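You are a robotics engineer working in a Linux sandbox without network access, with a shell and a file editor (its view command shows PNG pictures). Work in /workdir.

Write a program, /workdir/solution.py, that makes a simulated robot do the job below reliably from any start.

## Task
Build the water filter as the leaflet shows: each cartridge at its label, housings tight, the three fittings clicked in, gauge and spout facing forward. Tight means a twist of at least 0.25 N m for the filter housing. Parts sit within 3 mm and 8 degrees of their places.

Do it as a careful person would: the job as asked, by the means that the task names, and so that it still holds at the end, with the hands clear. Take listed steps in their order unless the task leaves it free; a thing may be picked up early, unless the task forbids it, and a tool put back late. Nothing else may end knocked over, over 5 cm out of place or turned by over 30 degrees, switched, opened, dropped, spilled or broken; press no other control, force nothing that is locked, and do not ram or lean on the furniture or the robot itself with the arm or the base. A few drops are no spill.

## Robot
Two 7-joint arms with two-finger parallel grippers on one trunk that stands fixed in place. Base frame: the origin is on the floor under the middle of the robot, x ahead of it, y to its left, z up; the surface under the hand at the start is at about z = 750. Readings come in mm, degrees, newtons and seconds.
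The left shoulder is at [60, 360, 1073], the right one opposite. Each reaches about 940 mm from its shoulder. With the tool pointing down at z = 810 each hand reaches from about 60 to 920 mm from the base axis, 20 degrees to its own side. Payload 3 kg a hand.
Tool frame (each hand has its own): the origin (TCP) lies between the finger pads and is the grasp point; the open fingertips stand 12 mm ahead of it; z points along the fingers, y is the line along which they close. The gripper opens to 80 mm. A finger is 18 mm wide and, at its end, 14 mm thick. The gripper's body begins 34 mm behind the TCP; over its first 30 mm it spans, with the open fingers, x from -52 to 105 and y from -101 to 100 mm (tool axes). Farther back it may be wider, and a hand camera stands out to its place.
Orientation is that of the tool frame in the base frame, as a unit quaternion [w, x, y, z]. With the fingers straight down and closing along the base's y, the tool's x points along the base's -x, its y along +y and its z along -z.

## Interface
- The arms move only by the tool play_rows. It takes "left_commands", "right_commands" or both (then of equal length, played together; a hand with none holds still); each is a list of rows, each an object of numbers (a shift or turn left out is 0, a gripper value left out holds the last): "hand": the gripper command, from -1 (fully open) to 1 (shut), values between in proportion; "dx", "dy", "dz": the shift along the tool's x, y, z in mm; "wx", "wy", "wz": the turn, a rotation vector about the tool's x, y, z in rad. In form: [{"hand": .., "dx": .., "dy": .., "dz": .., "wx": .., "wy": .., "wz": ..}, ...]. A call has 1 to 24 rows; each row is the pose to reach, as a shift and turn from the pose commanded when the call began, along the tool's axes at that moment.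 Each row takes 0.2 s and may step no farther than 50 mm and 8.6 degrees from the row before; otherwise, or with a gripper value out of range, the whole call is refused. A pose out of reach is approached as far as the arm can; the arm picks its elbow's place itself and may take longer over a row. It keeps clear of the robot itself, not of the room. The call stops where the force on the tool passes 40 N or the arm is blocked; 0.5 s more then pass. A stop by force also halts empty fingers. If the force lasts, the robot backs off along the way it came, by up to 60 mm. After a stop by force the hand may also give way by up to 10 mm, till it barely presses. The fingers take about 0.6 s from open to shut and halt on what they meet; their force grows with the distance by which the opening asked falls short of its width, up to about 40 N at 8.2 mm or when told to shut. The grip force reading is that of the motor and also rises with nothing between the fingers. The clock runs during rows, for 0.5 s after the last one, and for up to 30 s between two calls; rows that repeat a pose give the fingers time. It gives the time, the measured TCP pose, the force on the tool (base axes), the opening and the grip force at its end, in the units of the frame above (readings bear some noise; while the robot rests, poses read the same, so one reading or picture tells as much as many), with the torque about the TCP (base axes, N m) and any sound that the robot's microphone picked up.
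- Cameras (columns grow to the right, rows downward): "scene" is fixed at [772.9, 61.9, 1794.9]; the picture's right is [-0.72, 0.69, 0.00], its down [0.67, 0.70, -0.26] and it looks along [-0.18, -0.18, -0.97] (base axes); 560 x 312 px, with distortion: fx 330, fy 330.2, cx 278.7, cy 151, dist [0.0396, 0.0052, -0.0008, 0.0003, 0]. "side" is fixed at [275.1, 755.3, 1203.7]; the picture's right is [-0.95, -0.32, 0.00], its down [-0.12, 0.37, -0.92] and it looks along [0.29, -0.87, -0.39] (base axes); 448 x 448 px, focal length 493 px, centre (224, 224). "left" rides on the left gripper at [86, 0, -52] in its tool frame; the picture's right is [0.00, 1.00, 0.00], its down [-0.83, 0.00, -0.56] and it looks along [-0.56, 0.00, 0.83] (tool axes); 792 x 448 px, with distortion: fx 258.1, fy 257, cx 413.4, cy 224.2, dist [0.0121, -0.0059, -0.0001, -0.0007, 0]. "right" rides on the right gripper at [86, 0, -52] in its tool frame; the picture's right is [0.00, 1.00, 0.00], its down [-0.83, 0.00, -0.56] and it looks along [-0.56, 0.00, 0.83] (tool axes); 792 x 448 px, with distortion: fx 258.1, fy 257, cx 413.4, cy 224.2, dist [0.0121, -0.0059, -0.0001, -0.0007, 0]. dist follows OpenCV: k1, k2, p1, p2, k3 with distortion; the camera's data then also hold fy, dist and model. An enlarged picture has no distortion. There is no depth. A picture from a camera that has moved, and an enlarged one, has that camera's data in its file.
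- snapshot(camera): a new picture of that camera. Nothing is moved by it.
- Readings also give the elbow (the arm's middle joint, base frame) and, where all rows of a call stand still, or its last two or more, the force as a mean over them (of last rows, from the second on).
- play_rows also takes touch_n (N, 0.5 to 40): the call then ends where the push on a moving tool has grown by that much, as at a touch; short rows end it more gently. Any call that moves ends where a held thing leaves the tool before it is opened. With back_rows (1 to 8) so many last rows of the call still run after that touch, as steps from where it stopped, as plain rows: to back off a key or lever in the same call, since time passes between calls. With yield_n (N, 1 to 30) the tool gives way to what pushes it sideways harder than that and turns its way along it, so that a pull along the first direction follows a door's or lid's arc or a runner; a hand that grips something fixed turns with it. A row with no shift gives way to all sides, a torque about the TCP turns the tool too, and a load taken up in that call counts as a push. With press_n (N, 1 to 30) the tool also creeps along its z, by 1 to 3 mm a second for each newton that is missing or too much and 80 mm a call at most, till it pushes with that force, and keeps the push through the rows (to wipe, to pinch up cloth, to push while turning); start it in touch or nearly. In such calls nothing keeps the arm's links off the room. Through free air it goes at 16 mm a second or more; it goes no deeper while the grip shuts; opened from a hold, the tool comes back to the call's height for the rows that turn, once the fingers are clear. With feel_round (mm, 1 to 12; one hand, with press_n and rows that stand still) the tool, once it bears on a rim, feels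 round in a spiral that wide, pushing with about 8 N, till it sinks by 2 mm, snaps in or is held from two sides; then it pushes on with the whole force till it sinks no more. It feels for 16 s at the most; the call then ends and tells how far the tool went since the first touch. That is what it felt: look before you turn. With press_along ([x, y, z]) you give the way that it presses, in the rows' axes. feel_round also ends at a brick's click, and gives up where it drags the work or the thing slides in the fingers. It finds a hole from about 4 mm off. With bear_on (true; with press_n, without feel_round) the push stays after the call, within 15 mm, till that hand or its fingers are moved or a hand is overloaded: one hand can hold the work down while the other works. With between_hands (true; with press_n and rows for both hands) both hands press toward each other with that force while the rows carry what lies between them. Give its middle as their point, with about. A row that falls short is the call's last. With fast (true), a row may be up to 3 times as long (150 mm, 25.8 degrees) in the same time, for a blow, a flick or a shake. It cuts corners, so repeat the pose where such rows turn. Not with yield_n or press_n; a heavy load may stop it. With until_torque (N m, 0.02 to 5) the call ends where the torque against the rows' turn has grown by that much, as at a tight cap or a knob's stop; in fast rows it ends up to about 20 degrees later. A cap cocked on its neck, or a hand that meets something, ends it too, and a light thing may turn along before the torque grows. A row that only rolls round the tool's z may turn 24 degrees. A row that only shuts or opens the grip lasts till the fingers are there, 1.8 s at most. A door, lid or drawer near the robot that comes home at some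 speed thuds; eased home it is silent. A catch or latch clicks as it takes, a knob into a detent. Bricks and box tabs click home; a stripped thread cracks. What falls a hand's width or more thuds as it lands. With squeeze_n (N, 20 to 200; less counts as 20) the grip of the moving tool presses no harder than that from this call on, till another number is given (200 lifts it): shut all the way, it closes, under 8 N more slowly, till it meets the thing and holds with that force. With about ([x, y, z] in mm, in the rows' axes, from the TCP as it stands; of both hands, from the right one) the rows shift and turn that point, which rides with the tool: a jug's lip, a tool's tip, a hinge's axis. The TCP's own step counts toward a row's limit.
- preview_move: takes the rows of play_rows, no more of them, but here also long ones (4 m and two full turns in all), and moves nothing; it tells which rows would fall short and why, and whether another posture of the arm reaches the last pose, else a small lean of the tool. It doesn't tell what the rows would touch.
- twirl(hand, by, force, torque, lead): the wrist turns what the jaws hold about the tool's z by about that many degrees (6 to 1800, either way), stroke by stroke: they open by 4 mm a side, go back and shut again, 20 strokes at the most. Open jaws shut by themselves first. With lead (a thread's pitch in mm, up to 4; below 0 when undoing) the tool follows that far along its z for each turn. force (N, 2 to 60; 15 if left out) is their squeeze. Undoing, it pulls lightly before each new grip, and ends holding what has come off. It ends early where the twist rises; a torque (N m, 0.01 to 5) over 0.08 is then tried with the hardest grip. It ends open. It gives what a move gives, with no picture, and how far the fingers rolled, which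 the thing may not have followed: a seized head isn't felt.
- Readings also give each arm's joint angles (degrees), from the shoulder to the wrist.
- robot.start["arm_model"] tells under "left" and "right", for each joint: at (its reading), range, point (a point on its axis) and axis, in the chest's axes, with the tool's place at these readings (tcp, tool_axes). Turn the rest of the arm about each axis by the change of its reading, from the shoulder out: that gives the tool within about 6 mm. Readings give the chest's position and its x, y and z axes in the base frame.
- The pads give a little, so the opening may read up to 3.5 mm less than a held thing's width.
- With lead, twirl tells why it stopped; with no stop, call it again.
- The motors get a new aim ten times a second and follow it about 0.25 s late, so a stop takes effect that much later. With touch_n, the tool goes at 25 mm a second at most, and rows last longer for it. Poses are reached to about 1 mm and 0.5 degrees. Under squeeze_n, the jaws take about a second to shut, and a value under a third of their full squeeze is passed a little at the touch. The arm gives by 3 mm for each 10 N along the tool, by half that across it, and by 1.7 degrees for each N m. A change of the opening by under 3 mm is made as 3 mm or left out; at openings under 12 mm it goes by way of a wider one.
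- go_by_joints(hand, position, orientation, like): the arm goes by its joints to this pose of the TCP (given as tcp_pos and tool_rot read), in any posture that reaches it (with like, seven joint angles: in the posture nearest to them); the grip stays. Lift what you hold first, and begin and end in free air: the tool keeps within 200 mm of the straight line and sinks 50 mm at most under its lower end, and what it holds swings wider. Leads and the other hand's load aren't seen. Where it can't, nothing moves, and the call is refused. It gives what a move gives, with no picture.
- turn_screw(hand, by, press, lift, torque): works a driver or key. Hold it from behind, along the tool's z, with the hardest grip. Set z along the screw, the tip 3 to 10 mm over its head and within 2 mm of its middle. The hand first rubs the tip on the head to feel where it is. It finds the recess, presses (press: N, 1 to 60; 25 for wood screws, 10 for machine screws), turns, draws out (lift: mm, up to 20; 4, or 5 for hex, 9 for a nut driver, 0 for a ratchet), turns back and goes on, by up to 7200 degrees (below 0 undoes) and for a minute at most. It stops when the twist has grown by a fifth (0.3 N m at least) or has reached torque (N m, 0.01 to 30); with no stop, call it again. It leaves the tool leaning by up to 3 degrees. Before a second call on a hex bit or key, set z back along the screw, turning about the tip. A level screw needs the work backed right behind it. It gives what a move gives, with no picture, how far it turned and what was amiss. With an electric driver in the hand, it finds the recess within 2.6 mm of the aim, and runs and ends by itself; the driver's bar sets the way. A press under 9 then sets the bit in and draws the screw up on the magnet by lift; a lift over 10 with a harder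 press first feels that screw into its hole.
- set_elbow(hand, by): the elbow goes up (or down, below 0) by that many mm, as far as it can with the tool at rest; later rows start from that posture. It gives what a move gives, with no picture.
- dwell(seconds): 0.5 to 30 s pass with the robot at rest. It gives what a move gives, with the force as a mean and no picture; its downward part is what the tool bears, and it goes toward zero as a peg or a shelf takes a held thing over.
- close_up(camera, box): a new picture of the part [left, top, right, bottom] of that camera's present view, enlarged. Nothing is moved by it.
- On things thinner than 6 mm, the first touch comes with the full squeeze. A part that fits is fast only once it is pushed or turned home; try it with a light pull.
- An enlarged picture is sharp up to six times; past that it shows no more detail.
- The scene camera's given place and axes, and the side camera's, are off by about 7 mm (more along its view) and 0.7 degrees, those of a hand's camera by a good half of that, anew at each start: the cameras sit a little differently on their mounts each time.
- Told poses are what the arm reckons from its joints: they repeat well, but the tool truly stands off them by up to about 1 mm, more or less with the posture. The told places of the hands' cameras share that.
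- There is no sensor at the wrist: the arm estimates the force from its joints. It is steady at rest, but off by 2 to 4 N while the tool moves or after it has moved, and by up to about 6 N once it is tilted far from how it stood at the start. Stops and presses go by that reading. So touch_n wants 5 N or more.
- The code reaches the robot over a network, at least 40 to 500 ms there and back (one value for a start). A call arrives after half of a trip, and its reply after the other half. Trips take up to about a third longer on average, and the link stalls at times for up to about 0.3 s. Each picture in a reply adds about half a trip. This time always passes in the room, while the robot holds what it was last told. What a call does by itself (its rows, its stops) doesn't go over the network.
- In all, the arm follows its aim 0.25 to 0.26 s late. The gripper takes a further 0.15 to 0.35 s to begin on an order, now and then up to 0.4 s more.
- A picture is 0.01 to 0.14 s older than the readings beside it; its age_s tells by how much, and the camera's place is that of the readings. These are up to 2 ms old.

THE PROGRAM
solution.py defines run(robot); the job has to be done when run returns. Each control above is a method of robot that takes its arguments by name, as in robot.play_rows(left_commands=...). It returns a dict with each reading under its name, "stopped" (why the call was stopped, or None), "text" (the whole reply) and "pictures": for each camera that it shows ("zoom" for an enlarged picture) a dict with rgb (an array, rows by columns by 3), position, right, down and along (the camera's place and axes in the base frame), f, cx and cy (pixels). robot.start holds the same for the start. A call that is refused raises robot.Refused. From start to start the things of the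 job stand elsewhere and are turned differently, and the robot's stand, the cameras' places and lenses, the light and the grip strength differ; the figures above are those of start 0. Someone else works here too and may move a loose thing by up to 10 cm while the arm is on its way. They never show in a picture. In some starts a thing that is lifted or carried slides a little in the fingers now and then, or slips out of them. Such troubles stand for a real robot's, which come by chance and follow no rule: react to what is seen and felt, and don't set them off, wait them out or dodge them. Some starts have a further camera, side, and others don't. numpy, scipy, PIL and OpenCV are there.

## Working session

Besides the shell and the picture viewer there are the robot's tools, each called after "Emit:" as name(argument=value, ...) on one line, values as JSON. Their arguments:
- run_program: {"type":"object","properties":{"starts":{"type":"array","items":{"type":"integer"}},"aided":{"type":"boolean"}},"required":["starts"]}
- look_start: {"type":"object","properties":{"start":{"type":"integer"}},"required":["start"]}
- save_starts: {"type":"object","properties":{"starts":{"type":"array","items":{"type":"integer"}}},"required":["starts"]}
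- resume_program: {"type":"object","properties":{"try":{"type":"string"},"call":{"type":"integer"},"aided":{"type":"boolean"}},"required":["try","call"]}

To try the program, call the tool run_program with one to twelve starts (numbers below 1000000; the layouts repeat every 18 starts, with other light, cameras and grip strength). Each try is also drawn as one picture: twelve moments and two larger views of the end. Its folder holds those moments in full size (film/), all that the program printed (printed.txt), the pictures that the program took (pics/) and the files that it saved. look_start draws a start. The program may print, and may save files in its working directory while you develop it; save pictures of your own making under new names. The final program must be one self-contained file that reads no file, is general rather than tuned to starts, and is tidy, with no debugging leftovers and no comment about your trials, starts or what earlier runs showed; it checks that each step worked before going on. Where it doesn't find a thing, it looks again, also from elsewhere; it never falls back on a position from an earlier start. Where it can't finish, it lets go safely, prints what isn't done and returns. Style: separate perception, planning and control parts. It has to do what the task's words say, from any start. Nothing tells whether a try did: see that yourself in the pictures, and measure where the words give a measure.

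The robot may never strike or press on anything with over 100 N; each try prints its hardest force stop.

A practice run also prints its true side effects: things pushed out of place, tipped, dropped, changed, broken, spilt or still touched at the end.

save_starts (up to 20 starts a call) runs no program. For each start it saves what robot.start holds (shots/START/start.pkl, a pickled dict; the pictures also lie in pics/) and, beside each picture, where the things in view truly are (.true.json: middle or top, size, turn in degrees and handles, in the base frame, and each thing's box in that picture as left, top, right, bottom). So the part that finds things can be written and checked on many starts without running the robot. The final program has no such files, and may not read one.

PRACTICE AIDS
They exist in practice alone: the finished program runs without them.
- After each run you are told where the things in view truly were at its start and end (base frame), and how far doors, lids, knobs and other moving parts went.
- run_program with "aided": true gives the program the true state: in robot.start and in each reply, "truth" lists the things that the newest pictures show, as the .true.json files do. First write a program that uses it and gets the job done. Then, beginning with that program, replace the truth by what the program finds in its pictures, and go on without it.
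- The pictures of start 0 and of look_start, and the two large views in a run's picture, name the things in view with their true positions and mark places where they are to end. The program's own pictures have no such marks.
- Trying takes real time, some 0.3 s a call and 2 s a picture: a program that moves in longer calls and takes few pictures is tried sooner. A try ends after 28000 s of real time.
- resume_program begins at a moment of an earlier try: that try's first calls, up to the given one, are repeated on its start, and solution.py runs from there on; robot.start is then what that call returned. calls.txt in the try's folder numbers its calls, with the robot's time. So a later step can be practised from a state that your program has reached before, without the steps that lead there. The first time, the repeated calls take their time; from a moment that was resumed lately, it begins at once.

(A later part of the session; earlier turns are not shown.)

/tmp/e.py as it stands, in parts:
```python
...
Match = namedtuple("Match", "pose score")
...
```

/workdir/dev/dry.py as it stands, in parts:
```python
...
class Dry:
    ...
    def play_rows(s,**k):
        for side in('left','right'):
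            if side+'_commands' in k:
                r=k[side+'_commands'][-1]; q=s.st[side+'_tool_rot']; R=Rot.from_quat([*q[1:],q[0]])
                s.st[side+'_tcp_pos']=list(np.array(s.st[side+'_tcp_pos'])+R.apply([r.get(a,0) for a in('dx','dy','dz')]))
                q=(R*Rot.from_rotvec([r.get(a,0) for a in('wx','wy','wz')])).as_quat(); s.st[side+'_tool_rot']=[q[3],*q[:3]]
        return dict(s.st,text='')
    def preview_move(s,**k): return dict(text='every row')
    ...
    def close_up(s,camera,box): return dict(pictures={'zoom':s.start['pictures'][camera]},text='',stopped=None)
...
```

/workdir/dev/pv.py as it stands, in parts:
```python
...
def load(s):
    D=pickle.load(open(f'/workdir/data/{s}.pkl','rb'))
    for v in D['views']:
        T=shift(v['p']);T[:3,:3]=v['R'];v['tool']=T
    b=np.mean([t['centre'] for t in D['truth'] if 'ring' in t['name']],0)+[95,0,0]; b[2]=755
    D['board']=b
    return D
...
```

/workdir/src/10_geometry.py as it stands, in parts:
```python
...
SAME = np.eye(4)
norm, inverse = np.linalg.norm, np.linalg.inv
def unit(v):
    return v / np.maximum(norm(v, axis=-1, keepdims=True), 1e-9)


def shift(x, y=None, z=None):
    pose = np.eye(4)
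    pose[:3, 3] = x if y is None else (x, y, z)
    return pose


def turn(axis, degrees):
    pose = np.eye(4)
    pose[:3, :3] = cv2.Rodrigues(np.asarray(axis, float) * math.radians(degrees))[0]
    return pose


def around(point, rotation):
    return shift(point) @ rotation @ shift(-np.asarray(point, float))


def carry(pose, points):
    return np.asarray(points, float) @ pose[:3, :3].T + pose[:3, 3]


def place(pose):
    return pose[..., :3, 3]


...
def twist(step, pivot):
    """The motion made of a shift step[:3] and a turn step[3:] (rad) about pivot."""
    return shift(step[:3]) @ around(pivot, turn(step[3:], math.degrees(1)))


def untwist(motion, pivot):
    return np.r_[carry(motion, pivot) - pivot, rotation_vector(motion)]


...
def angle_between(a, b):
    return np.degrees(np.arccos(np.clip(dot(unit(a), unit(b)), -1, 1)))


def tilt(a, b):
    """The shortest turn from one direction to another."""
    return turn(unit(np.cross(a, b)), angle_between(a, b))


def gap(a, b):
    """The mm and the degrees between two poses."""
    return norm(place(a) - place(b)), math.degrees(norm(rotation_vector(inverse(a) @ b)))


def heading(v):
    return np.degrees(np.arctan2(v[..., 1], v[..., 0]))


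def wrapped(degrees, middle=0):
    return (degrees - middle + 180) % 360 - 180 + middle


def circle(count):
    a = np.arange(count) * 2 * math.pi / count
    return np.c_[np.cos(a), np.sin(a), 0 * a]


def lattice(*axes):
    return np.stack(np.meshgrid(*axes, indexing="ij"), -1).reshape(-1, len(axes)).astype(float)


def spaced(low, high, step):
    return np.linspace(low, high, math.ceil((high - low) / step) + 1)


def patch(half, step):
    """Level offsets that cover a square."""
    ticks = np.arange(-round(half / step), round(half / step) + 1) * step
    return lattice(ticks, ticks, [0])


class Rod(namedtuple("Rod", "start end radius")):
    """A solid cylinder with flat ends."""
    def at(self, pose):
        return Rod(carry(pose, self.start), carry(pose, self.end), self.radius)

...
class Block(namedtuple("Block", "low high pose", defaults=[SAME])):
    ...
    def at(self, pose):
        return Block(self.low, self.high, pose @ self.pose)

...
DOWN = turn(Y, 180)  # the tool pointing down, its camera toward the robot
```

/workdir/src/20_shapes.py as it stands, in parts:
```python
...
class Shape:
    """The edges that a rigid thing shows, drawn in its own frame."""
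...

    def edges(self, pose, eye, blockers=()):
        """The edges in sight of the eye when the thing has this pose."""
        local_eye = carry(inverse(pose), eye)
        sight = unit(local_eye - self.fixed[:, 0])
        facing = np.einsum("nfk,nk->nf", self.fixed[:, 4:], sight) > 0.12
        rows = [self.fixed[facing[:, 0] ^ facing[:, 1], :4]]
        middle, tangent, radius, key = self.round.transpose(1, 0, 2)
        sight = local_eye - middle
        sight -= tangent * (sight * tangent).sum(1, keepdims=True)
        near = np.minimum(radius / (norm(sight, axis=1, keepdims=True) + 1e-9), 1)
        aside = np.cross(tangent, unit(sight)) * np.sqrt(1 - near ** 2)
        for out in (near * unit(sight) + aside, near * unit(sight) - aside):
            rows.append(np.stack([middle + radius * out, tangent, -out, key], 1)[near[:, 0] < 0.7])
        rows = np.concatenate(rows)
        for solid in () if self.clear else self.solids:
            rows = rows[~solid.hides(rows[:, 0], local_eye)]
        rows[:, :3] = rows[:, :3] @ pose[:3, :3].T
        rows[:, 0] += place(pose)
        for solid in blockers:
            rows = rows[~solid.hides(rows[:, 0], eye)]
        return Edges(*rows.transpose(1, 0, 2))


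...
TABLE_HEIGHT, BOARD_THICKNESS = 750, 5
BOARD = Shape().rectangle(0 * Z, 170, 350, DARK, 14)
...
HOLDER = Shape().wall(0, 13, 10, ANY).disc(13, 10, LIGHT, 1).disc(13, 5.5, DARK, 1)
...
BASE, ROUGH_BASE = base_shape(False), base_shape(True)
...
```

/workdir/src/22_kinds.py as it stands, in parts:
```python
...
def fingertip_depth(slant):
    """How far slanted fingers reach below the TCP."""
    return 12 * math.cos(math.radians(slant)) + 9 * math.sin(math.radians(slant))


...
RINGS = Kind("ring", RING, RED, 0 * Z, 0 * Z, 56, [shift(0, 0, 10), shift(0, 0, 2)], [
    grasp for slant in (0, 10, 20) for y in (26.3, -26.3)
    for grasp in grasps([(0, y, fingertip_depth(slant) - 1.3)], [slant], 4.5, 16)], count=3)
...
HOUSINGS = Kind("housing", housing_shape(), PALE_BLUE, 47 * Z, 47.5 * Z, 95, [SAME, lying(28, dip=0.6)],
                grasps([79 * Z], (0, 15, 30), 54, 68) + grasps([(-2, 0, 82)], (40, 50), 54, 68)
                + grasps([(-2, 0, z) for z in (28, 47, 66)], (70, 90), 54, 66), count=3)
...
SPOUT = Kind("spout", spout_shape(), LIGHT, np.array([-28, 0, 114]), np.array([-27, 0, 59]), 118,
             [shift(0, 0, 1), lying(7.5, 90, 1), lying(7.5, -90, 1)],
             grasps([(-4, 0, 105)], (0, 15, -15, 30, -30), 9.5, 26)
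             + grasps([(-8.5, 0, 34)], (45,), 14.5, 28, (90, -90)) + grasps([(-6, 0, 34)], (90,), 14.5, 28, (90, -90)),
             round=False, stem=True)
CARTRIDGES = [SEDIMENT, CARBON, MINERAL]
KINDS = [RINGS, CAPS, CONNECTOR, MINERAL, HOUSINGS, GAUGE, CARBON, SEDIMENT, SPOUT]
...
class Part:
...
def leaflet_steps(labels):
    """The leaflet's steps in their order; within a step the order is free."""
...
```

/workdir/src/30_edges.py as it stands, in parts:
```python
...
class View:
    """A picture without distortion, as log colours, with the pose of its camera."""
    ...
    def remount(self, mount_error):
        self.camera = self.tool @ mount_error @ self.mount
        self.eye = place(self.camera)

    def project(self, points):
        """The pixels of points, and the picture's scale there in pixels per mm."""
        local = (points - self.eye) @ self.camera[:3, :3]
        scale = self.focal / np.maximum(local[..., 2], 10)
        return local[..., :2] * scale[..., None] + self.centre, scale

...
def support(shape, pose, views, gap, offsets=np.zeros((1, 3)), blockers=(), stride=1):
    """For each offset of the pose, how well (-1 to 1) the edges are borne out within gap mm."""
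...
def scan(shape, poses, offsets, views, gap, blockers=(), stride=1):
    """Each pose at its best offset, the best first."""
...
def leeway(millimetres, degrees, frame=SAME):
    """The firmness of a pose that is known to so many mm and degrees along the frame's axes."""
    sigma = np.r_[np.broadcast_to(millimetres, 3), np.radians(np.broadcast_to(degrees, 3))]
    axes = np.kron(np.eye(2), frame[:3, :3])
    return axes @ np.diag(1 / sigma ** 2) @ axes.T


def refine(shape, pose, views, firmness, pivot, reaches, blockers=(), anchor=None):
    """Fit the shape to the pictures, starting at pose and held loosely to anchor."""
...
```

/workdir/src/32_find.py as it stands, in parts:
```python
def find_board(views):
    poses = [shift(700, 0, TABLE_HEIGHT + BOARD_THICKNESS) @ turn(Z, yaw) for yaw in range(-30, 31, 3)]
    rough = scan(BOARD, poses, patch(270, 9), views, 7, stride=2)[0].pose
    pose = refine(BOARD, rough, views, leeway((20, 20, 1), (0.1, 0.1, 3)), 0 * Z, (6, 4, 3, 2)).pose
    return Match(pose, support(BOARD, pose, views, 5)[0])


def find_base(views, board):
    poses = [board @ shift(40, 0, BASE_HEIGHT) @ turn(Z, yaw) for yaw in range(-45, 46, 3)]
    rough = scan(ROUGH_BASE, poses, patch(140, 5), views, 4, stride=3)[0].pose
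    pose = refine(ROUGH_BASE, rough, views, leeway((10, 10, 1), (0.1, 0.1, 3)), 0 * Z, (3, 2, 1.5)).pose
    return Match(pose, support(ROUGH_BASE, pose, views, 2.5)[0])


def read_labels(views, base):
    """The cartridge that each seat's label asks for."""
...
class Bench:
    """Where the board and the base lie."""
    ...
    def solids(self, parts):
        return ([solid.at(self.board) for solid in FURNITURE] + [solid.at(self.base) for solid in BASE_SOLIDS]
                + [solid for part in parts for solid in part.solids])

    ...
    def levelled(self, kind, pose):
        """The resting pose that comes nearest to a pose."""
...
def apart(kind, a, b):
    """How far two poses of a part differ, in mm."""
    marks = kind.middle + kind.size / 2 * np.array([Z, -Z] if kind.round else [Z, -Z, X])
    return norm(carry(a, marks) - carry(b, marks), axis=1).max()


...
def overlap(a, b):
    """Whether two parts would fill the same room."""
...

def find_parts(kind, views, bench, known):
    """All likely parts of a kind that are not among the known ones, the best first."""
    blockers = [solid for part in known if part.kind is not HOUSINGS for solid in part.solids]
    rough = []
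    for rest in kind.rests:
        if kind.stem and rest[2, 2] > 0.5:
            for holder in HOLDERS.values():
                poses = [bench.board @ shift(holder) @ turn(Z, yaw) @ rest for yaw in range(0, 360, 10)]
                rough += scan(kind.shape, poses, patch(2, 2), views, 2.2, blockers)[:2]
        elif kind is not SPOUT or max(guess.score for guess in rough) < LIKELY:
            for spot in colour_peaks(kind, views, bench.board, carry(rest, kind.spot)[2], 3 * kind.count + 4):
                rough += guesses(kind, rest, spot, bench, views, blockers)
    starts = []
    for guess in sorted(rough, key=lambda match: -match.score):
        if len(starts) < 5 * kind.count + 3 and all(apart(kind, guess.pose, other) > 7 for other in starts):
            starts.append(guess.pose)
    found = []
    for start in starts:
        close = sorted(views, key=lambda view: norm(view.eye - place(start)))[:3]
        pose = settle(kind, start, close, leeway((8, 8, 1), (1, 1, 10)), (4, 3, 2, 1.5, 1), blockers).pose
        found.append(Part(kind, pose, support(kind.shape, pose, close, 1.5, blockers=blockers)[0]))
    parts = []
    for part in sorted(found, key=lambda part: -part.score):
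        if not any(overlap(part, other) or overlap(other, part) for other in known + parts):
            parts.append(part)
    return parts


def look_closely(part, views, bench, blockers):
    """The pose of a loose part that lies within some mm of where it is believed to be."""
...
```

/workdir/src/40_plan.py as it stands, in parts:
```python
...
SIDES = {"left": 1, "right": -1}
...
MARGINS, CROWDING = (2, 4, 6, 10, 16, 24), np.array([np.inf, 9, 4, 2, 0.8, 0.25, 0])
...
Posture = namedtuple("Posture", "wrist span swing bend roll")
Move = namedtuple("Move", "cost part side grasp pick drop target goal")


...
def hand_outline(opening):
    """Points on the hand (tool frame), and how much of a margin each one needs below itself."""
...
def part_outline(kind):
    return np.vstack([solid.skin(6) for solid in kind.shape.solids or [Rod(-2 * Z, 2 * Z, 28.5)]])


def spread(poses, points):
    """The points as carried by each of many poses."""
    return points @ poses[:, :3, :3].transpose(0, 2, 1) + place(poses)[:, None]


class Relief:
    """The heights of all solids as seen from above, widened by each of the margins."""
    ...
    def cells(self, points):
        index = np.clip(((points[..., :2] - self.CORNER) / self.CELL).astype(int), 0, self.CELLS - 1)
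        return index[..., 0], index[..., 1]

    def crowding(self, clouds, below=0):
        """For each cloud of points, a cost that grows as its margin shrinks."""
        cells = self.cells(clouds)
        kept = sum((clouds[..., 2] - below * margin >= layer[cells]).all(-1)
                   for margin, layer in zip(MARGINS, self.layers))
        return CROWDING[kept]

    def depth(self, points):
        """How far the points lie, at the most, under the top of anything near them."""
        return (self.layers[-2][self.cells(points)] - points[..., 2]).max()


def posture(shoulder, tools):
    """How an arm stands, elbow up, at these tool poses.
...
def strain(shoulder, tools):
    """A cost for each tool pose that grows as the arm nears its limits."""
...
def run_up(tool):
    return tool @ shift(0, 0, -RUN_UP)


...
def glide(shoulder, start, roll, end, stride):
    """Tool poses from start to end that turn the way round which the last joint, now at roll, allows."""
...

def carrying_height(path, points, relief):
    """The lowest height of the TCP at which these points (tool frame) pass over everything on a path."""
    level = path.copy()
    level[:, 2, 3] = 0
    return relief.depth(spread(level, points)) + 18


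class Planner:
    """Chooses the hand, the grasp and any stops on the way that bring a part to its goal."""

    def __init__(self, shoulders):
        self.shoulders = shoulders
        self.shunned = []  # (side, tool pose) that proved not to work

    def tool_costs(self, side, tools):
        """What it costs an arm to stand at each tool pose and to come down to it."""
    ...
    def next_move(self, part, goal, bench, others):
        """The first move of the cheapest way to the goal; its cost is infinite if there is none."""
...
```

```bash
cd /workdir && python - <<'E'
p='src/20_shapes.py'; s=open(p).read()
s=s.replace('''    def edges(self, pose, eye, blockers=()):''','''    def add(self, other, pose):
        """Take in another shape that has this pose in the own frame."""
        fixed, tubes = other.fixed.copy(), other.round.copy()
        for rows, vectors in ((fixed, [1, 2, 4, 5]), (tubes, [1])):
            rows[:, 0], rows[:, vectors] = carry(pose, rows[:, 0]), rows[:, vectors] @ pose[:3, :3].T
        self.fixed, self.round = np.concatenate([self.fixed, fixed]), np.concatenate([self.round, tubes])
        self.solids += [solid.at(pose) for solid in other.solids]
        return self

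    def edges(self, pose, eye, blockers=()):''')
open(p,'w').write(s)

p='src/32_find.py'; s=open(p).read()
s+='''def assembly(goals):
    """The base with the parts that are on it; rings may lie off centre and are left out."""
    shape = Shape().add(BASE, SAME)
    for goal in goals:
        if goal.kind not in (RINGS, SPOUT):
            shape.add(goal.kind.shape, goal.pose(SAME, goal.home))
    return shape


def locate(shape, pose, pivot, view, blockers, yaw_leeway):
    """The pose of a thing that stands level within a centimetre of where it is believed to be."""
    rough = scan(shape, [pose], patch(10.5, 1.5), [view], 1.2, blockers)[0].pose
    return refine(shape, rough, [view], leeway((3, 3, 0.15), (0.05, 0.05, yaw_leeway)), pivot,
                  (1.5, 1, 0.7, 0.5, 0.4), blockers)


def look_at_held(kind, hold, view):
    """A held part's pose in the tool frame; it may have slid or swung between the pads."""
    tool, pose = view.tool, view.tool @ hold
    swings = [tool @ turn(Y, angle) @ hold for angle in (0, -8, 8, -16, 16)]
    slides = lattice(spaced(-9, 9, 1.5), [0], spaced(-6, 15, 1.5)) @ tool[:3, :3].T
    firmness = leeway((1, 0.25, 1), (0.6, 2, 1 if kind.round else 0.6), tool)
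    kept, moved = (refine(kind.shape, start, [view], firmness, place(inverse(hold)), (1.5, 1, 0.7, 0.5, 0.4))
                   for start in (pose, scan(kind.shape, swings, slides, [view], 1.3)[0].pose))
    best = moved if moved.score > kept.score + 0.05 else kept
    return Match(inverse(tool) @ best.pose, best.score)


def look_at_seated(kind, home, view, blockers):
    """The pose of a part that should be at home, but may have stuck higher up or askew."""
    leans = [SAME] + [turn(axis, 10) for axis in circle(8)]
    rough = scan(kind.shape, [home @ lean for lean in leans], np.outer(spaced(0, 18, 1.5), Z), [view], 1.3, blockers)
    seated, stuck = (refine(kind.shape, start, [view], leeway((1.5, 1.5, 1), 3), kind.middle,
                            (2, 1.5, 1, 0.7, 0.5), blockers) for start in (home, rough[0].pose))
    return stuck if stuck.score > seated.score + 0.05 else seated

'''
s=s.replace('''def find_parts(kind, views, bench, known):
    """All likely parts of a kind that are not among the known ones, the best first."""
''','''def find_parts(kind, views, bench, known, doubted=()):
    """All likely parts of a kind that are not among the known ones, the best first."""
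''').replace('''        found.append(Part(kind, pose, support(kind.shape, pose, close, 1.5, blockers=blockers)[0]))
''','''        doubt = 0.2 * any(other.kind is kind and apart(kind, pose, other.pose) < 10 for other in doubted)
        found.append(Part(kind, pose, support(kind.shape, pose, close, 1.5, blockers=blockers)[0] - doubt))
''').replace('''        if not any(overlap(part, other)''','''        if part.score > LIKELY and not any(overlap(part, other)''')
open(p,'w').write(s)

p='src/40_plan.py'; s=open(p).read()
a=s.index('def carrying_height'); b=s.index('class Planner')
s=s[:a]+'''def straight(start, end, stride):
    """Poses after start on the straight way to end."""
    step = untwist(end @ inverse(start), place(start))
    count = math.ceil(max(norm(step[:3]) / stride, math.degrees(norm(step[3:])) / 7.5, 1))
    return [twist(step * k / count, place(start)) @ start for k in range(1, count + 1)]


def at_height(tool, height):
    return shift(0, 0, height - tool[2, 3]) @ tool


def lifted_clear(path, points, relief):
    """The path, raised as far as these points (tool frame) need to pass over everything."""
    level = spread(np.array([at_height(tool, 0) for tool in path]), points)
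    height = min(relief.depth(level, margin) + 20 + 4 * (16 - margin) for margin in (2, 6, 16))
    return np.array([at_height(tool, max(height, tool[2, 3])) for tool in path])


def within_reach(shoulder, tool):
    """A pose to look from, drawn toward the shoulder if it has to be."""
    inward = unit((shoulder - place(tool)) * (1, 1, 0))
    nearer = np.array([shift(inward * way) @ tool for way in range(0, 300, 10)])
    return nearer[np.isfinite(strain(shoulder, nearer)).argmax()]


def route(shoulder, start, roll, end, points, relief, stride):
    """A way through free air from above one tool pose to above another."""
    direct = lifted_clear(glide(shoulder, start, roll, end, stride), points, relief)
    if direct[:, 2, 3].max() <= max(1000, start[2, 3], end[2, 3]):
        return direct
    # Tall furniture is in the way: turn the hand nearer to the robot.
    halt = shoulder + (480, -shoulder[1] / 2, -130)
    legs = [start, shift(halt - place(start)) @ start, shift(halt - place(end)) @ end, end]
    rolls = [roll, *posture(shoulder, np.array(legs[1:3])).roll]
    detour = np.vstack([glide(shoulder, a, joint, b, stride) for a, joint, b in zip(legs, rolls, legs[1:])])
    return min(direct, lifted_clear(detour, points, relief), key=lambda path: path[:, 2, 3].max())


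'''+s[b:]
s=s.replace('''    def depth(self, points):
        """How far the points lie, at the most, under the top of anything near them."""
        return (self.layers[-2][self.cells(points)] - points[..., 2]).max()''','''    def depth(self, points, margin):
        """How far the points lie, at the most, under the top of anything within the margin."""
        return (self.layers[MARGINS.index(margin)][self.cells(points)] - points[..., 2]).max()''')
s=s.replace('''Move = namedtuple("Move", "cost part side grasp pick drop target goal")''','''Move = namedtuple("Move", "cost part side grasp pick drop target goal")
Stroke = namedtuple("Stroke", "cost side grasp start sweep")''')
s=s.rstrip()+'''

    def screw_stroke(self, housing, relief):
        """The hand and grasp with the best clockwise stroke round a housing on its thread."""
        strokes, turns = [Stroke(np.inf, *[None] * 4)], np.arange(0, -720, -10)
        for side, grasp in itertools.product(SIDES, HOUSINGS.grasps):
            if grasp.slant <= 30:
                tools = np.array([housing @ turn(Z, angle) @ grasp.pose for angle in turns])
                points, below = hand_outline(grasp.opening - 4)
                costs = self.tool_costs(side, tools) + relief.crowding(spread(tools, points), below) / 4
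                for first, sweep in itertools.product(range(36), range(4, 29)):
                    cost = costs[first:first + sweep + 1].max() + 36 / sweep + grasp.slant / 10
                    strokes.append(Stroke(cost, side, grasp, turn(Z, turns[first]) @ grasp.pose, 10 * sweep))
        return min(strokes, key=lambda stroke: stroke.cost)

'''
open(p,'w').write(s)
E
cat > src/50_control.py <<'E'

# ======================================================================================
# Control
# ======================================================================================

ROW_FIELDS, ROWS_PER_CALL = ("dx", "dy", "dz", "wx", "wy", "wz"), 20
FULLY_OPEN, TOUCH = 80, 8


class Setback(Exception):
    """A step went otherwise than planned."""


class Arm:
    """One arm with its gripper and its camera."""

    def __init__(self, robot, side):
        self.robot, self.side = robot, side
        self.shoulder = np.add(robot.start["chest position"], robot.start["arm_model"][side]["point"][0])
        self.read(robot.start)
        self.lens = View(robot.start["pictures"][side], self.pose)
        self.mount_error = SAME

    def read(self, reply):
        def reading(name):
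            return np.array(reply[f"{self.side}_{name}"])

        self.pose = shift(reading("tcp_pos"))
        self.pose[:3, :3] = Rotation.from_quat(np.roll(reading("tool_rot"), -1)).as_matrix()
        self.force, self.torque, self.width = reading("ft_force"), reading("ft_torque"), float(reading("grip_width"))
        self.roll, self.clicked = reading("joint angles")[6], "heard: snap" in reply["text"]

    def command(self, rows, **options):
        """Play rows and tell whether something stopped them."""
        try:
            reply = self.robot.play_rows(**{f"{self.side}_commands": rows}, **options)
        except self.robot.Refused as refusal:
            raise Setback(f"a move was refused: {refusal}") from refusal
        self.read(reply)
        if "left the tool" in (reply["stopped"] or ""):
            raise Setback("a part slipped out of the fingers")
        return bool(reply["stopped"])

    def rows(self, poses):
        return [dict(zip(ROW_FIELDS, untwist(inverse(self.pose) @ pose, 0 * Z).tolist())) for pose in poses]

    def follow(self, poses, **options):
        """Go through the poses and tell whether something stopped the tool."""
        for first in range(0, len(poses), ROWS_PER_CALL):
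            batch = poses[max(first - 1, 0):first + ROWS_PER_CALL]
            if self.command(self.rows(batch), **options):
                return True
            if any(np.greater(gap(self.pose, batch[-1]), (12, 5))):
                raise Setback(f"the {self.side} arm fell short of its aim")
        return False

    def fly(self, poses):
        if self.follow(poses):
            raise Setback(f"the {self.side} arm met something on its way")

    def line(self, target, stride=30):
        self.fly(straight(self.pose, target, stride))

    def settle(self, target):
        """Go to a nearby pose as exactly as the arm can."""
        for _ in range(4):
            if any(np.greater(gap(self.pose, target), (0.35, 0.25))):
                self.line(target, 12)

    def feel(self, target, slack=3):
        """Go gently toward a pose till the tool touches; tell how far short it stopped."""
        for _ in range(4):
            before = self.pose
            touched = self.follow(straight(self.pose, target, 5), touch_n=TOUCH)
            if not touched or gap(self.pose, target)[0] < slack or gap(self.pose, before)[0] < 1.5:
                break
        return gap(self.pose, target)[0]

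    def feel_round(self):
        """Let a part that bears on a rim find its way in."""
        self.command([{"dz": 0}] * 4, press_n=10, feel_round=4, press_along=(-self.pose[2, :3]).tolist())

    def push_home(self):
        """Push straight down, harder and harder, and tell whether it clicked."""
        down, free, pushed = -self.pose[2, :3], self.force[2], 0
        while not self.clicked and pushed < 16 and self.force[2] - free < 30:
            pushed += 2
            if self.command([dict(zip(ROW_FIELDS, (down * way).tolist())) for way in (1, 2)]):
                return self.clicked
        clicked = self.clicked
        self.command([dict(zip(ROW_FIELDS, (-down * max(pushed - 2, 0)).tolist()))])
        return clicked or self.clicked

    def spin(self, axis, degrees, pitch, step, **options):
        """Turn clockwise about an upward axis (tool frame) through the TCP, sinking by a thread's pitch."""
        count = math.ceil(abs(degrees) / step)
        for first in range(0, count, 24):
            angles = np.arange(1, min(24, count - first) + 1) * degrees / count
            rows = [dict(zip(ROW_FIELDS, np.r_[-axis * pitch * angle / 360, -axis * math.radians(angle)].tolist()))
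                    for angle in angles]
            if self.command(rows, **options):
                return True
        return False

    def grip(self, opening):
        self.command([{"hand": float(np.clip(1 - 2 * opening / FULLY_OPEN, -1, 1))}])

    def can_follow(self, poses):
        preview = self.robot.preview_move(**{f"{self.side}_commands": self.rows(poses)})
        return "fall short" not in preview["text"]

    def view(self, picture):
        tips = [(self.width / 2 + 7.5) * side * Y for side in (1, -1)]
        fingers = [Rod(tip + 12 * Z, tip - 12 * Z, 11) for tip in tips]
        fingers += [Rod(tip - 12 * Z, tip + 14 * unit(tip) - 36 * Z, 13) for tip in tips]
        return View(picture, self.pose, self.mount_error, [finger.at(self.pose) for finger in fingers])

    def snapshot(self):
        return self.view(self.robot.snapshot(camera=self.side)["pictures"][self.side])

    def zoom(self, points):
        """An enlarged picture that holds these points as far as the camera sees them."""
        self.lens.tool = self.pose
        self.lens.remount(self.mount_error)
        pixels, size = np.clip(self.lens.project(points)[0], 0, self.lens.size), self.lens.size
        half = size / 2 * np.clip((np.ptp(pixels, axis=0) / size).max(), 1 / 6, 1)
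        middle = np.clip((pixels.min(0) + pixels.max(0)) / 2, half, size - half)
        box = np.r_[middle - half, middle + half].round().astype(int).tolist()
        return self.view(self.robot.close_up(camera=self.side, box=box)["pictures"]["zoom"])

E
cat > src/60_job.py <<'E'

# ======================================================================================
# The job
# ======================================================================================

PARKING = {side: shift(430, 380 * sign, 1080) @ DOWN for side, sign in SIDES.items()}
LOOKOUTS = {"left": [(-90, 0), (-90, 260), (50, 230)], "right": [(-90, -260), (50, -240)]}
LOOKOUT_HEIGHT = 255
THREAD_PITCH, TIGHT = 2.5, 0.4
MOVES_PER_PART = 8


class GiveUp(Exception):
    """The job cannot be finished."""


def surroundings(points, margin):
    return (points[:, None] + margin * lattice(*[(-0.7, 0.7)] * 3)).reshape(-1, 3)


class Job:
    def __init__(self, robot):
        self.robot = robot
        self.arms = {side: Arm(robot, side) for side in SIDES}
        self.planner = Planner({side: arm.shoulder for side, arm in self.arms.items()})
        self.bench, self.steps = None, leaflet_steps(CARTRIDGES)
        self.loose, self.doubted, self.built = [], [], []
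        self.load = None  # the move whose part is in a hand, and the part's pose in the tool frame
        self.surveys = 0

    # ---- the world as it is known

    def parts(self, but=None):
        installed = [Part(goal.kind, goal.pose(self.bench.base, goal.home)) for goal in self.built]
        return [part for part in self.loose + installed if part is not but]

    def relief(self):
        return Relief(self.bench.solids(self.parts()))

    def blockers(self, but=None):
        return [solid for part in self.parts(but) if not part.kind.shape.clear for solid in part.solids]

    # ---- getting about

    def outline(self, arm):
        points = hand_outline(5 * math.ceil(arm.width / 5))[0]
        if self.load and self.load[0].side == arm.side:
            return np.vstack([points, carry(self.load[1], part_outline(self.load[0].part.kind))])
        return points

    def travel(self, arm, target):
        """Go up and over everything to a pose, or to the lowest free place above it."""
        for other in self.arms.values():
            if other is not arm and target is not PARKING[arm.side]:
                self.park(other)
        points, relief = self.outline(arm), self.relief()
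        end = lifted_clear([target], points, relief)[0]
        path = route(arm.shoulder, arm.pose, arm.roll, end, points, relief, 30 if self.load else 44)
        if path[0, 2, 3] > arm.pose[2, 3] + 1:
            arm.line(path[0], 20 if self.load else 40)
        arm.fly(path[1:])
        if path[-1, 2, 3] > end[2, 3] + 1:
            arm.line(end, 14)

    def park(self, arm):
        if gap(arm.pose, PARKING[arm.side])[0] > 30:
            self.travel(arm, PARKING[arm.side])

    def withdraw(self, arm, opening):
        arm.grip(opening)
        arm.line(run_up(arm.pose), 12)

    # ---- looking

    def find_bench(self):
        for yaw in (None, 0, 30, -30):
            for arm in self.arms.values() if yaw is not None else ():
                arm.fly(glide(arm.shoulder, arm.pose, arm.roll, PARKING[arm.side] @ turn(Z, yaw), 44)[1:])
            views = [arm.snapshot() for arm in self.arms.values()]
            board = find_board(views)
            base = find_base(views, board.pose)
            if min(board.score, base.score) > LIKELY:
                self.bench = Bench(board.pose, base.pose)
                return
        raise GiveUp("the base is not to be seen")

    def calibrate(self, arm):
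        """Learn how the hand's camera sits, from pictures of the base."""
        def picture(offset, yaw, lean):
            tool = self.bench.base @ shift(offset * (1, sign, 1)) @ turn(Z, yaw) @ turn(Y, -lean) @ DOWN
            self.travel(arm, within_reach(arm.shoulder, tool))
            return arm.zoom(carry(self.bench.base, lattice((-65, 35), (-150, 150), (0, 30))))

        sign = SIDES[arm.side]
        for rise in (0, 25, 50):
            arm.mount_error = SAME
            rolled = [picture(np.array([-86, 60, 170 + rise]), yaw - 12 * sign, 0) for yaw in (-80, 0, 80)]
            tilted = [[picture(np.array([-130, 120, 170 + rise]), -35 * sign, 22)],
                      [picture(np.array([-40, -20, 190 + rise]), 10 * sign, -15)]]
            arm.mount_error, base = calibrate([rolled, *tilted], self.bench.base)
            if base.score > 0.5:
                self.bench.base = level(base.pose)
                return
            self.bench.base = find_base([arm.snapshot()], self.bench.board).pose
        raise GiveUp(f"the {arm.side} camera does not show the base clearly")

    def overview(self, arm):
        """Pictures of the arm's side of the board, from other places each time."""
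        views, yaw = [], (0, 25, -25)[self.surveys % 3]
        for x, y in LOOKOUTS[arm.side]:
            tool = self.bench.board @ shift(x, y - 2 * yaw, LOOKOUT_HEIGHT) @ turn(Z, yaw) @ DOWN
            self.travel(arm, within_reach(arm.shoulder, tool))
            views.append(arm.snapshot())
        return views

    def take_stock(self, views):
        """Find the board, the base and every loose part anew."""
        self.surveys += 1
        board, base = refit_board(views, self.bench.board), find_base(views, self.bench.board)
        self.bench.board = board.pose if board.score > LIKELY else self.bench.board
        if base.score > LIKELY and gap(base.pose, self.bench.base)[0] > 4:
            self.bench.base = at_height(level(base.pose), self.bench.base[2, 3])
        self.loose = []
        for kind in KINDS:
            wanted = sum(goal.kind is kind for step in self.steps for goal in step if goal not in self.built)
            if wanted:
                self.loose += find_parts(kind, views, self.bench, self.parts(), self.doubted)[:wanted]

    def survey(self):
        self.take_stock([view for arm in self.arms.values() for view in self.overview(arm)])

    def sight_base(self, arm, spot, blockers):
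        """Refit the base to a picture of the part of it around a spot (base frame)."""
        around_spot = np.clip(spot + lattice((-70, 50), (-110, 110), (0, 60)), (-70, -155, 0), (35, 155, 60))
        view = arm.zoom(carry(self.bench.base, around_spot))
        base = locate(assembly(self.built), self.bench.base, spot, view, blockers, 0.5)
        if base.score < LIKELY:
            raise Setback("the base is not where it was")
        self.bench.base = base.pose
        return view

    # ---- moving one part

    def choose_move(self, goals):
        for goal in goals:
            for _ in range(4):
                moves = [self.planner.next_move(part, goal, self.bench, self.parts(but=part))
                         for part in self.loose if part.kind is goal.kind]
                move = min(moves, key=lambda option: option.cost, default=None)
                if move is None or np.isinf(move.cost):
                    break
                if self.in_reach(move):
                    return move
        raise Setback(f"no {goals[0].kind.name} lies where a hand can take it")

    def in_reach(self, move):
        """Whether the robot's own preview finds both ends of a move in reach."""
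        arm = self.arms[move.side]
        for tool in (move.pick, move.drop):
            path = glide(arm.shoulder, arm.pose, arm.roll, at_height(tool, max(tool[2, 3], 900)), 44)
            if not arm.can_follow([*path[::-4][::-1], tool]):
                self.planner.shunned.append((move.side, tool))
                return False
        return True

    def aim(self, arm, move):
        """Look at the part from above; the tool pose that takes it, or None if the move needs a new plan."""
        part = move.part
        if abs(arm.width - move.grasp.opening) > 1:
            arm.grip(move.grasp.opening)
        self.travel(arm, shift(0, 0, 55) @ run_up(move.pick))
        view = arm.zoom(surroundings(carry(part.pose, part_outline(part.kind)), 14))
        seen = look_closely(part, [view], self.bench, self.blockers(but=part))
        if seen.score < LIKELY + 0.05:
            self.doubted.append(part)
            raise Setback(f"the {part.kind.name} is not where it was")
        believed, part.pose = part.pose, seen.pose
        if apart(part.kind, believed, seen.pose) > 6:
            return None
        if part.kind.round:
            part.pose = around(part.middle, tilt(believed[:3, 2], seen.pose[:3, 2])) @ shift(
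                part.middle - carry(believed, part.kind.middle)) @ believed
        return part.pose @ inverse(believed) @ move.pick

    def pick_up(self, arm, move, tool):
        part, grasp = move.part, move.grasp
        arm.line(at_height(run_up(tool), arm.pose[2, 3]))
        arm.line(shift(0, 0, 10) @ run_up(tool), 12)
        arm.settle(shift(0, 0, 10) @ run_up(tool))
        probe = 2.5 * (part.kind is RINGS)  # a ring is pinched just over the top that it lies on
        if arm.feel(run_up(tool)) > 3 or arm.feel(shift(0, 0, -probe) @ tool, 3 + probe) > 3 + probe:
            raise Setback(f"the fingers met something beside the {part.kind.name}")
        arm.settle(at_height(tool, arm.pose[2, 3] + 0.7) if probe else tool)
        arm.grip(0)
        if abs(arm.width - grasp.width) > 2.5:
            raise Setback(f"the fingers did not close on the {part.kind.name}")
        hold = inverse(arm.pose) @ part.pose
        centred = inverse(tool) @ part.pose
        hold[1, 3] = centred[1, 3]
        self.loose.remove(part)
        self.load = move, hold
        arm.line(shift(0, 0, 20) @ arm.pose, 8)

    def sight_target(self, arm, move, target):
        """Look at the held part and at where it goes; the part's pose there, as now seen."""
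        kind, hold = move.part.kind, self.load[1]
        tool = target @ inverse(hold)
        self.travel(arm, shift(20 * Z - 25 * unit(tool[:3, 0] * (1, 1, 0))) @ tool)
        held = look_at_held(kind, hold, arm.zoom(surroundings(carry(arm.pose @ hold, part_outline(kind)), 10)))
        if held.score < LIKELY:
            raise Setback(f"the {kind.name} is not seen in the fingers")
        self.load = move, held.pose
        blockers = Part(kind, arm.pose @ held.pose).solids
        if move.goal:
            before = self.bench.base
            self.sight_base(arm, move.goal.spot, blockers)
            return self.bench.base @ inverse(before) @ target
        if kind.stem and target[2, 2] > 0.5:
            holder = shift(place(target) - place(kind.rests[0]))
            view = arm.zoom(surroundings(place(holder)[None], 40))
            seen = locate(HOLDER, holder, 0 * Z, view, blockers, 0.1)
            return seen.pose @ inverse(holder) @ target if seen.score > LIKELY else target
        return target

    def set_down(self, arm, move):
        """Lower the held part onto or into its target."""
        kind, goal = move.part.kind, move.goal
        target = move.drop @ inverse(move.grasp.pose)
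        guided = goal is not None or (kind.stem and target[2, 2] > 0.5)
        rise = 6 + (goal.entry - goal.landing if goal else 12)
        for _ in range(3):
            target = self.sight_target(arm, move, target)
            tool = target @ inverse(self.load[1])
            arm.line(at_height(tool, arm.pose[2, 3]))
            arm.line(shift(0, 0, rise) @ tool, 12)
            arm.settle(shift(0, 0, rise) @ tool)
            arm.feel(shift(0, 0, -4) @ tool, 6)
            if guided and kind is not RINGS and arm.pose[2, 3] - tool[2, 3] > 2.5:
                arm.feel_round()
                arm.feel(at_height(arm.pose, tool[2, 3] - 4), 6)
            if arm.pose[2, 3] - tool[2, 3] < (2.5 if guided else 7):
                return
            arm.line(at_height(arm.pose, tool[2, 3] + rise), 8)
        raise Setback(f"the {kind.name} does not go into its place")

    def let_go(self, arm):
        """Open the hand and back away; the part as it now stands."""
        (move, hold), self.load = self.load, None
        part = Part(move.part.kind, arm.pose @ hold)
        if part.kind is RINGS:
            # The inner finger has little room, so the hand shifts outward as it opens.
            outward = -np.sign(hold[1, 3])
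            arm.command([{"hand": 0.7, "dy": outward}, {"dy": 2 * outward}, {"dy": 2 * outward}])
            arm.line(run_up(arm.pose), 12)
        else:
            self.withdraw(arm, move.grasp.opening)
        return part

    def carry_out(self, move):
        arm = self.arms[move.side]
        tool = self.aim(arm, move)
        if tool is None:
            return
        self.pick_up(arm, move, tool)
        self.set_down(arm, move)
        if move.goal and move.part.kind.stem and not arm.push_home():
            raise Setback(f"the {move.part.kind.name} does not click in")
        part = self.let_go(arm)
        if not move.goal:
            part.pose = self.bench.levelled(part.kind, part.pose)
            self.loose.append(part)
            return
        self.loose.append(part)
        if part.kind is RINGS:
            self.press_ring(arm, move.goal)
        elif part.kind is HOUSINGS:
            arm = self.tighten(part, move.goal)
        if not self.is_home(arm, move.goal, part):
            raise Setback(f"the {part.kind.name} is not seated")
        self.loose.remove(part)
        self.built.append(move.goal)

    # ---- making parts fast

    def press_ring(self, arm, goal):
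        """Push a ring down its boss with both fingertips."""
        slant = angle_between(arm.pose[:3, 2], -Z)
        tips = place(goal.pose(self.bench.base, goal.home + 2.2 + fingertip_depth(slant)))
        tool = shift(tips - place(arm.pose)) @ arm.pose
        arm.line(at_height(arm.pose, tips[2] + 36))
        arm.line(shift(0, 0, 36) @ tool)
        arm.grip(49)
        arm.settle(shift(0, 0, 18) @ tool)
        arm.feel(shift(0, 0, -3) @ tool, 4.5)
        arm.line(shift(0, 0, 36) @ tool, 12)

    def tighten(self, part, goal):
        """Screw a housing down till it resists; the arm that did it."""
        others = Relief(self.bench.solids([other for other in self.parts(but=part)
                                           if norm((other.middle - part.middle)[:2]) > 20]))
        stroke = self.planner.screw_stroke(goal.pose(self.bench.base, goal.home), others)
        if np.isinf(stroke.cost):
            raise Setback("no hand can turn the housing")
        arm, opening = self.arms[stroke.side], stroke.grasp.opening - 4
        axis, quick = stroke.grasp.pose[2, :3], 7.5 if stroke.grasp.slant else 20
        if abs(arm.width - opening) > 1:
            arm.grip(opening)
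        middle = goal.pose(self.bench.base, goal.home) @ turn(Z, -stroke.sweep / 2) @ stroke.start
        self.travel(arm, shift(0, 0, 50) @ middle)
        self.sight_base(arm, goal.spot, part.solids)
        start = goal.pose(self.bench.base, goal.home + 2) @ stroke.start
        self.travel(arm, start)
        arm.settle(at_height(start, arm.pose[2, 3]))
        if arm.feel(start) > 3:
            raise Setback("the fingers met the housing's top")
        turned = 0
        while turned < 2000:
            arm.settle(start)
            arm.grip(0)
            if abs(arm.width - stroke.grasp.width) > 2.5:
                raise Setback("the housing is not between the fingers")
            brisk = float(np.clip(900 - turned, 0, stroke.sweep))
            stopped = arm.spin(axis, brisk, THREAD_PITCH, quick, until_torque=0.6) or arm.spin(
                axis, stroke.sweep - brisk, THREAD_PITCH, 5, until_torque=TIGHT + 0.05)
            swept = wrapped(heading(start[:3, 1]) - heading(arm.pose[:3, 1]), 150) if stopped else stroke.sweep
            turned += max(swept, 10)
            loaded = arm.torque[2]
            arm.grip(opening)
            if loaded - arm.torque[2] > TIGHT:
                arm.line(shift(0, 0, 40) @ arm.pose, 12)
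                return arm
            arm.spin(axis, -swept, THREAD_PITCH, quick)
        raise Setback("the housing does not get tight")

    def is_home(self, arm, goal, part):
        home = goal.pose(self.bench.base, goal.home)
        self.travel(arm, shift(0, 0, 35) @ arm.pose)
        view = self.sight_base(arm, goal.spot, part.solids)
        home = goal.pose(self.bench.base, goal.home)
        view = arm.zoom(surroundings(carry(home, part_outline(goal.kind)), 12))
        blockers = self.blockers(but=part) + [solid.at(self.bench.base) for solid in BASE.solids]
        seen = look_at_seated(goal.kind, home, view, blockers)
        part.pose = seen.pose
        return seen.score > LIKELY and apart(goal.kind, seen.pose, home) < 3.5

    # ---- the whole

    def make_safe(self):
        """Put down whatever a hand holds and lift both hands clear."""
        for arm in self.arms.values():
            if self.load and self.load[0].side == arm.side and abs(arm.width - self.load[0].grasp.width) < 2.5:
                pick = self.load[0].pick
                self.travel(arm, pick)
                arm.settle(at_height(pick, arm.pose[2, 3]))
                arm.feel(shift(0, 0, -3) @ pick, 6)
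                self.loose.append(self.let_go(arm))
            elif arm.pose[2, 3] < 950:
                self.withdraw(arm, min(arm.width + 12, FULLY_OPEN))
        self.load = None

    def prepare(self):
        self.find_bench()
        views = []
        for arm in self.arms.values():
            self.calibrate(arm)
            views += self.overview(arm)
        self.steps = leaflet_steps(read_labels(views, self.bench.base))
        self.take_stock(views)

    def build(self):
        for step in self.steps:
            for _ in range(MOVES_PER_PART * len(step)):
                goals = [goal for goal in step if goal not in self.built]
                if not goals:
                    break
                try:
                    self.carry_out(self.choose_move(goals))
                except Setback as setback:
                    print(f"Looking again: {setback}.")
                    self.make_safe()
                    self.survey()
            if any(goal not in self.built for goal in step):
                raise GiveUp("a step failed again and again")


def run(robot):
    job = Job(robot)
    try:
        job.prepare()
        job.build()
    except (GiveUp, Setback) as trouble:
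        missing = [goal.kind.name for step in job.steps for goal in step if goal not in job.built]
        print(f"Stopping: {trouble}. Not done: {', '.join(missing)}.")
    else:
        print("The water filter is built.")
    job.make_safe()
    for arm in job.arms.values():
        job.park(arm)
E
python - <<'E'
p='/workdir/src/32_find.py'; s=open(p).read()
s=s.replace('''    rough = scan(BOARD, poses, patch(270, 9), views, 7, stride=2)[0].pose
    pose = refine(BOARD, rough, views, leeway((20, 20, 1), (0.1, 0.1, 3)), 0 * Z, (6, 4, 3, 2)).pose
    return Match(pose, support(BOARD, pose, views, 5)[0])
''','''    return refit_board(views, scan(BOARD, poses, patch(270, 9), views, 7, stride=2)[0].pose)


def refit_board(views, rough):
    pose = refine(BOARD, rough, views, leeway((20, 20, 0.5), (0.1, 0.1, 3)), 0 * Z, (8, 6, 4, 3, 2, 1.5, 1)).pose
    pose = at_height(level(pose), TABLE_HEIGHT + BOARD_THICKNESS)
    return Match(pose, support(BOARD, pose, views, 5)[0])
''').replace('''    pose = refine(ROUGH_BASE, rough, views, leeway((10, 10, 1), (0.1, 0.1, 3)), 0 * Z, (3, 2, 1.5)).pose
''','''    pose = refine(ROUGH_BASE, rough, views, leeway((10, 10, 1), (0.1, 0.1, 3)), 0 * Z, (3, 2, 1.5)).pose
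    pose = at_height(level(pose), rough[2, 3])
''')
open(p,'w').write(s)
p='/workdir/src/40_plan.py'; s=open(p).read()
s=s.replace('''def at_height(tool, height):
    return shift(0, 0, height - tool[2, 3]) @ tool


''','');open(p,'w').write(s)
p='/workdir/src/10_geometry.py'; s=open(p).read()
s=s.replace('''def wrapped(''','''def at_height(pose, height):
    return shift(0, 0, height - pose[2, 3]) @ pose


def level(pose):
    return shift(place(pose)) @ turn(Z, heading(pose[:3, 0]))


def wrapped(''');open(p,'w').write(s)
p='/workdir/src/40_plan.py'; s=open(p).read()
s=s.replace("    level = spread(","    grounded = spread(").replace("relief.depth(level, margin)","relief.depth(grounded, margin)");open(p,'w').write(s)
p='/workdir/src/60_job.py'; s=open(p).read()
s=s.replace("self.bench.base = at_height(level(base.pose), self.bench.base[2, 3])","self.bench.base = base.pose");open(p,'w').write(s)
E
```

```text
(no output)
```

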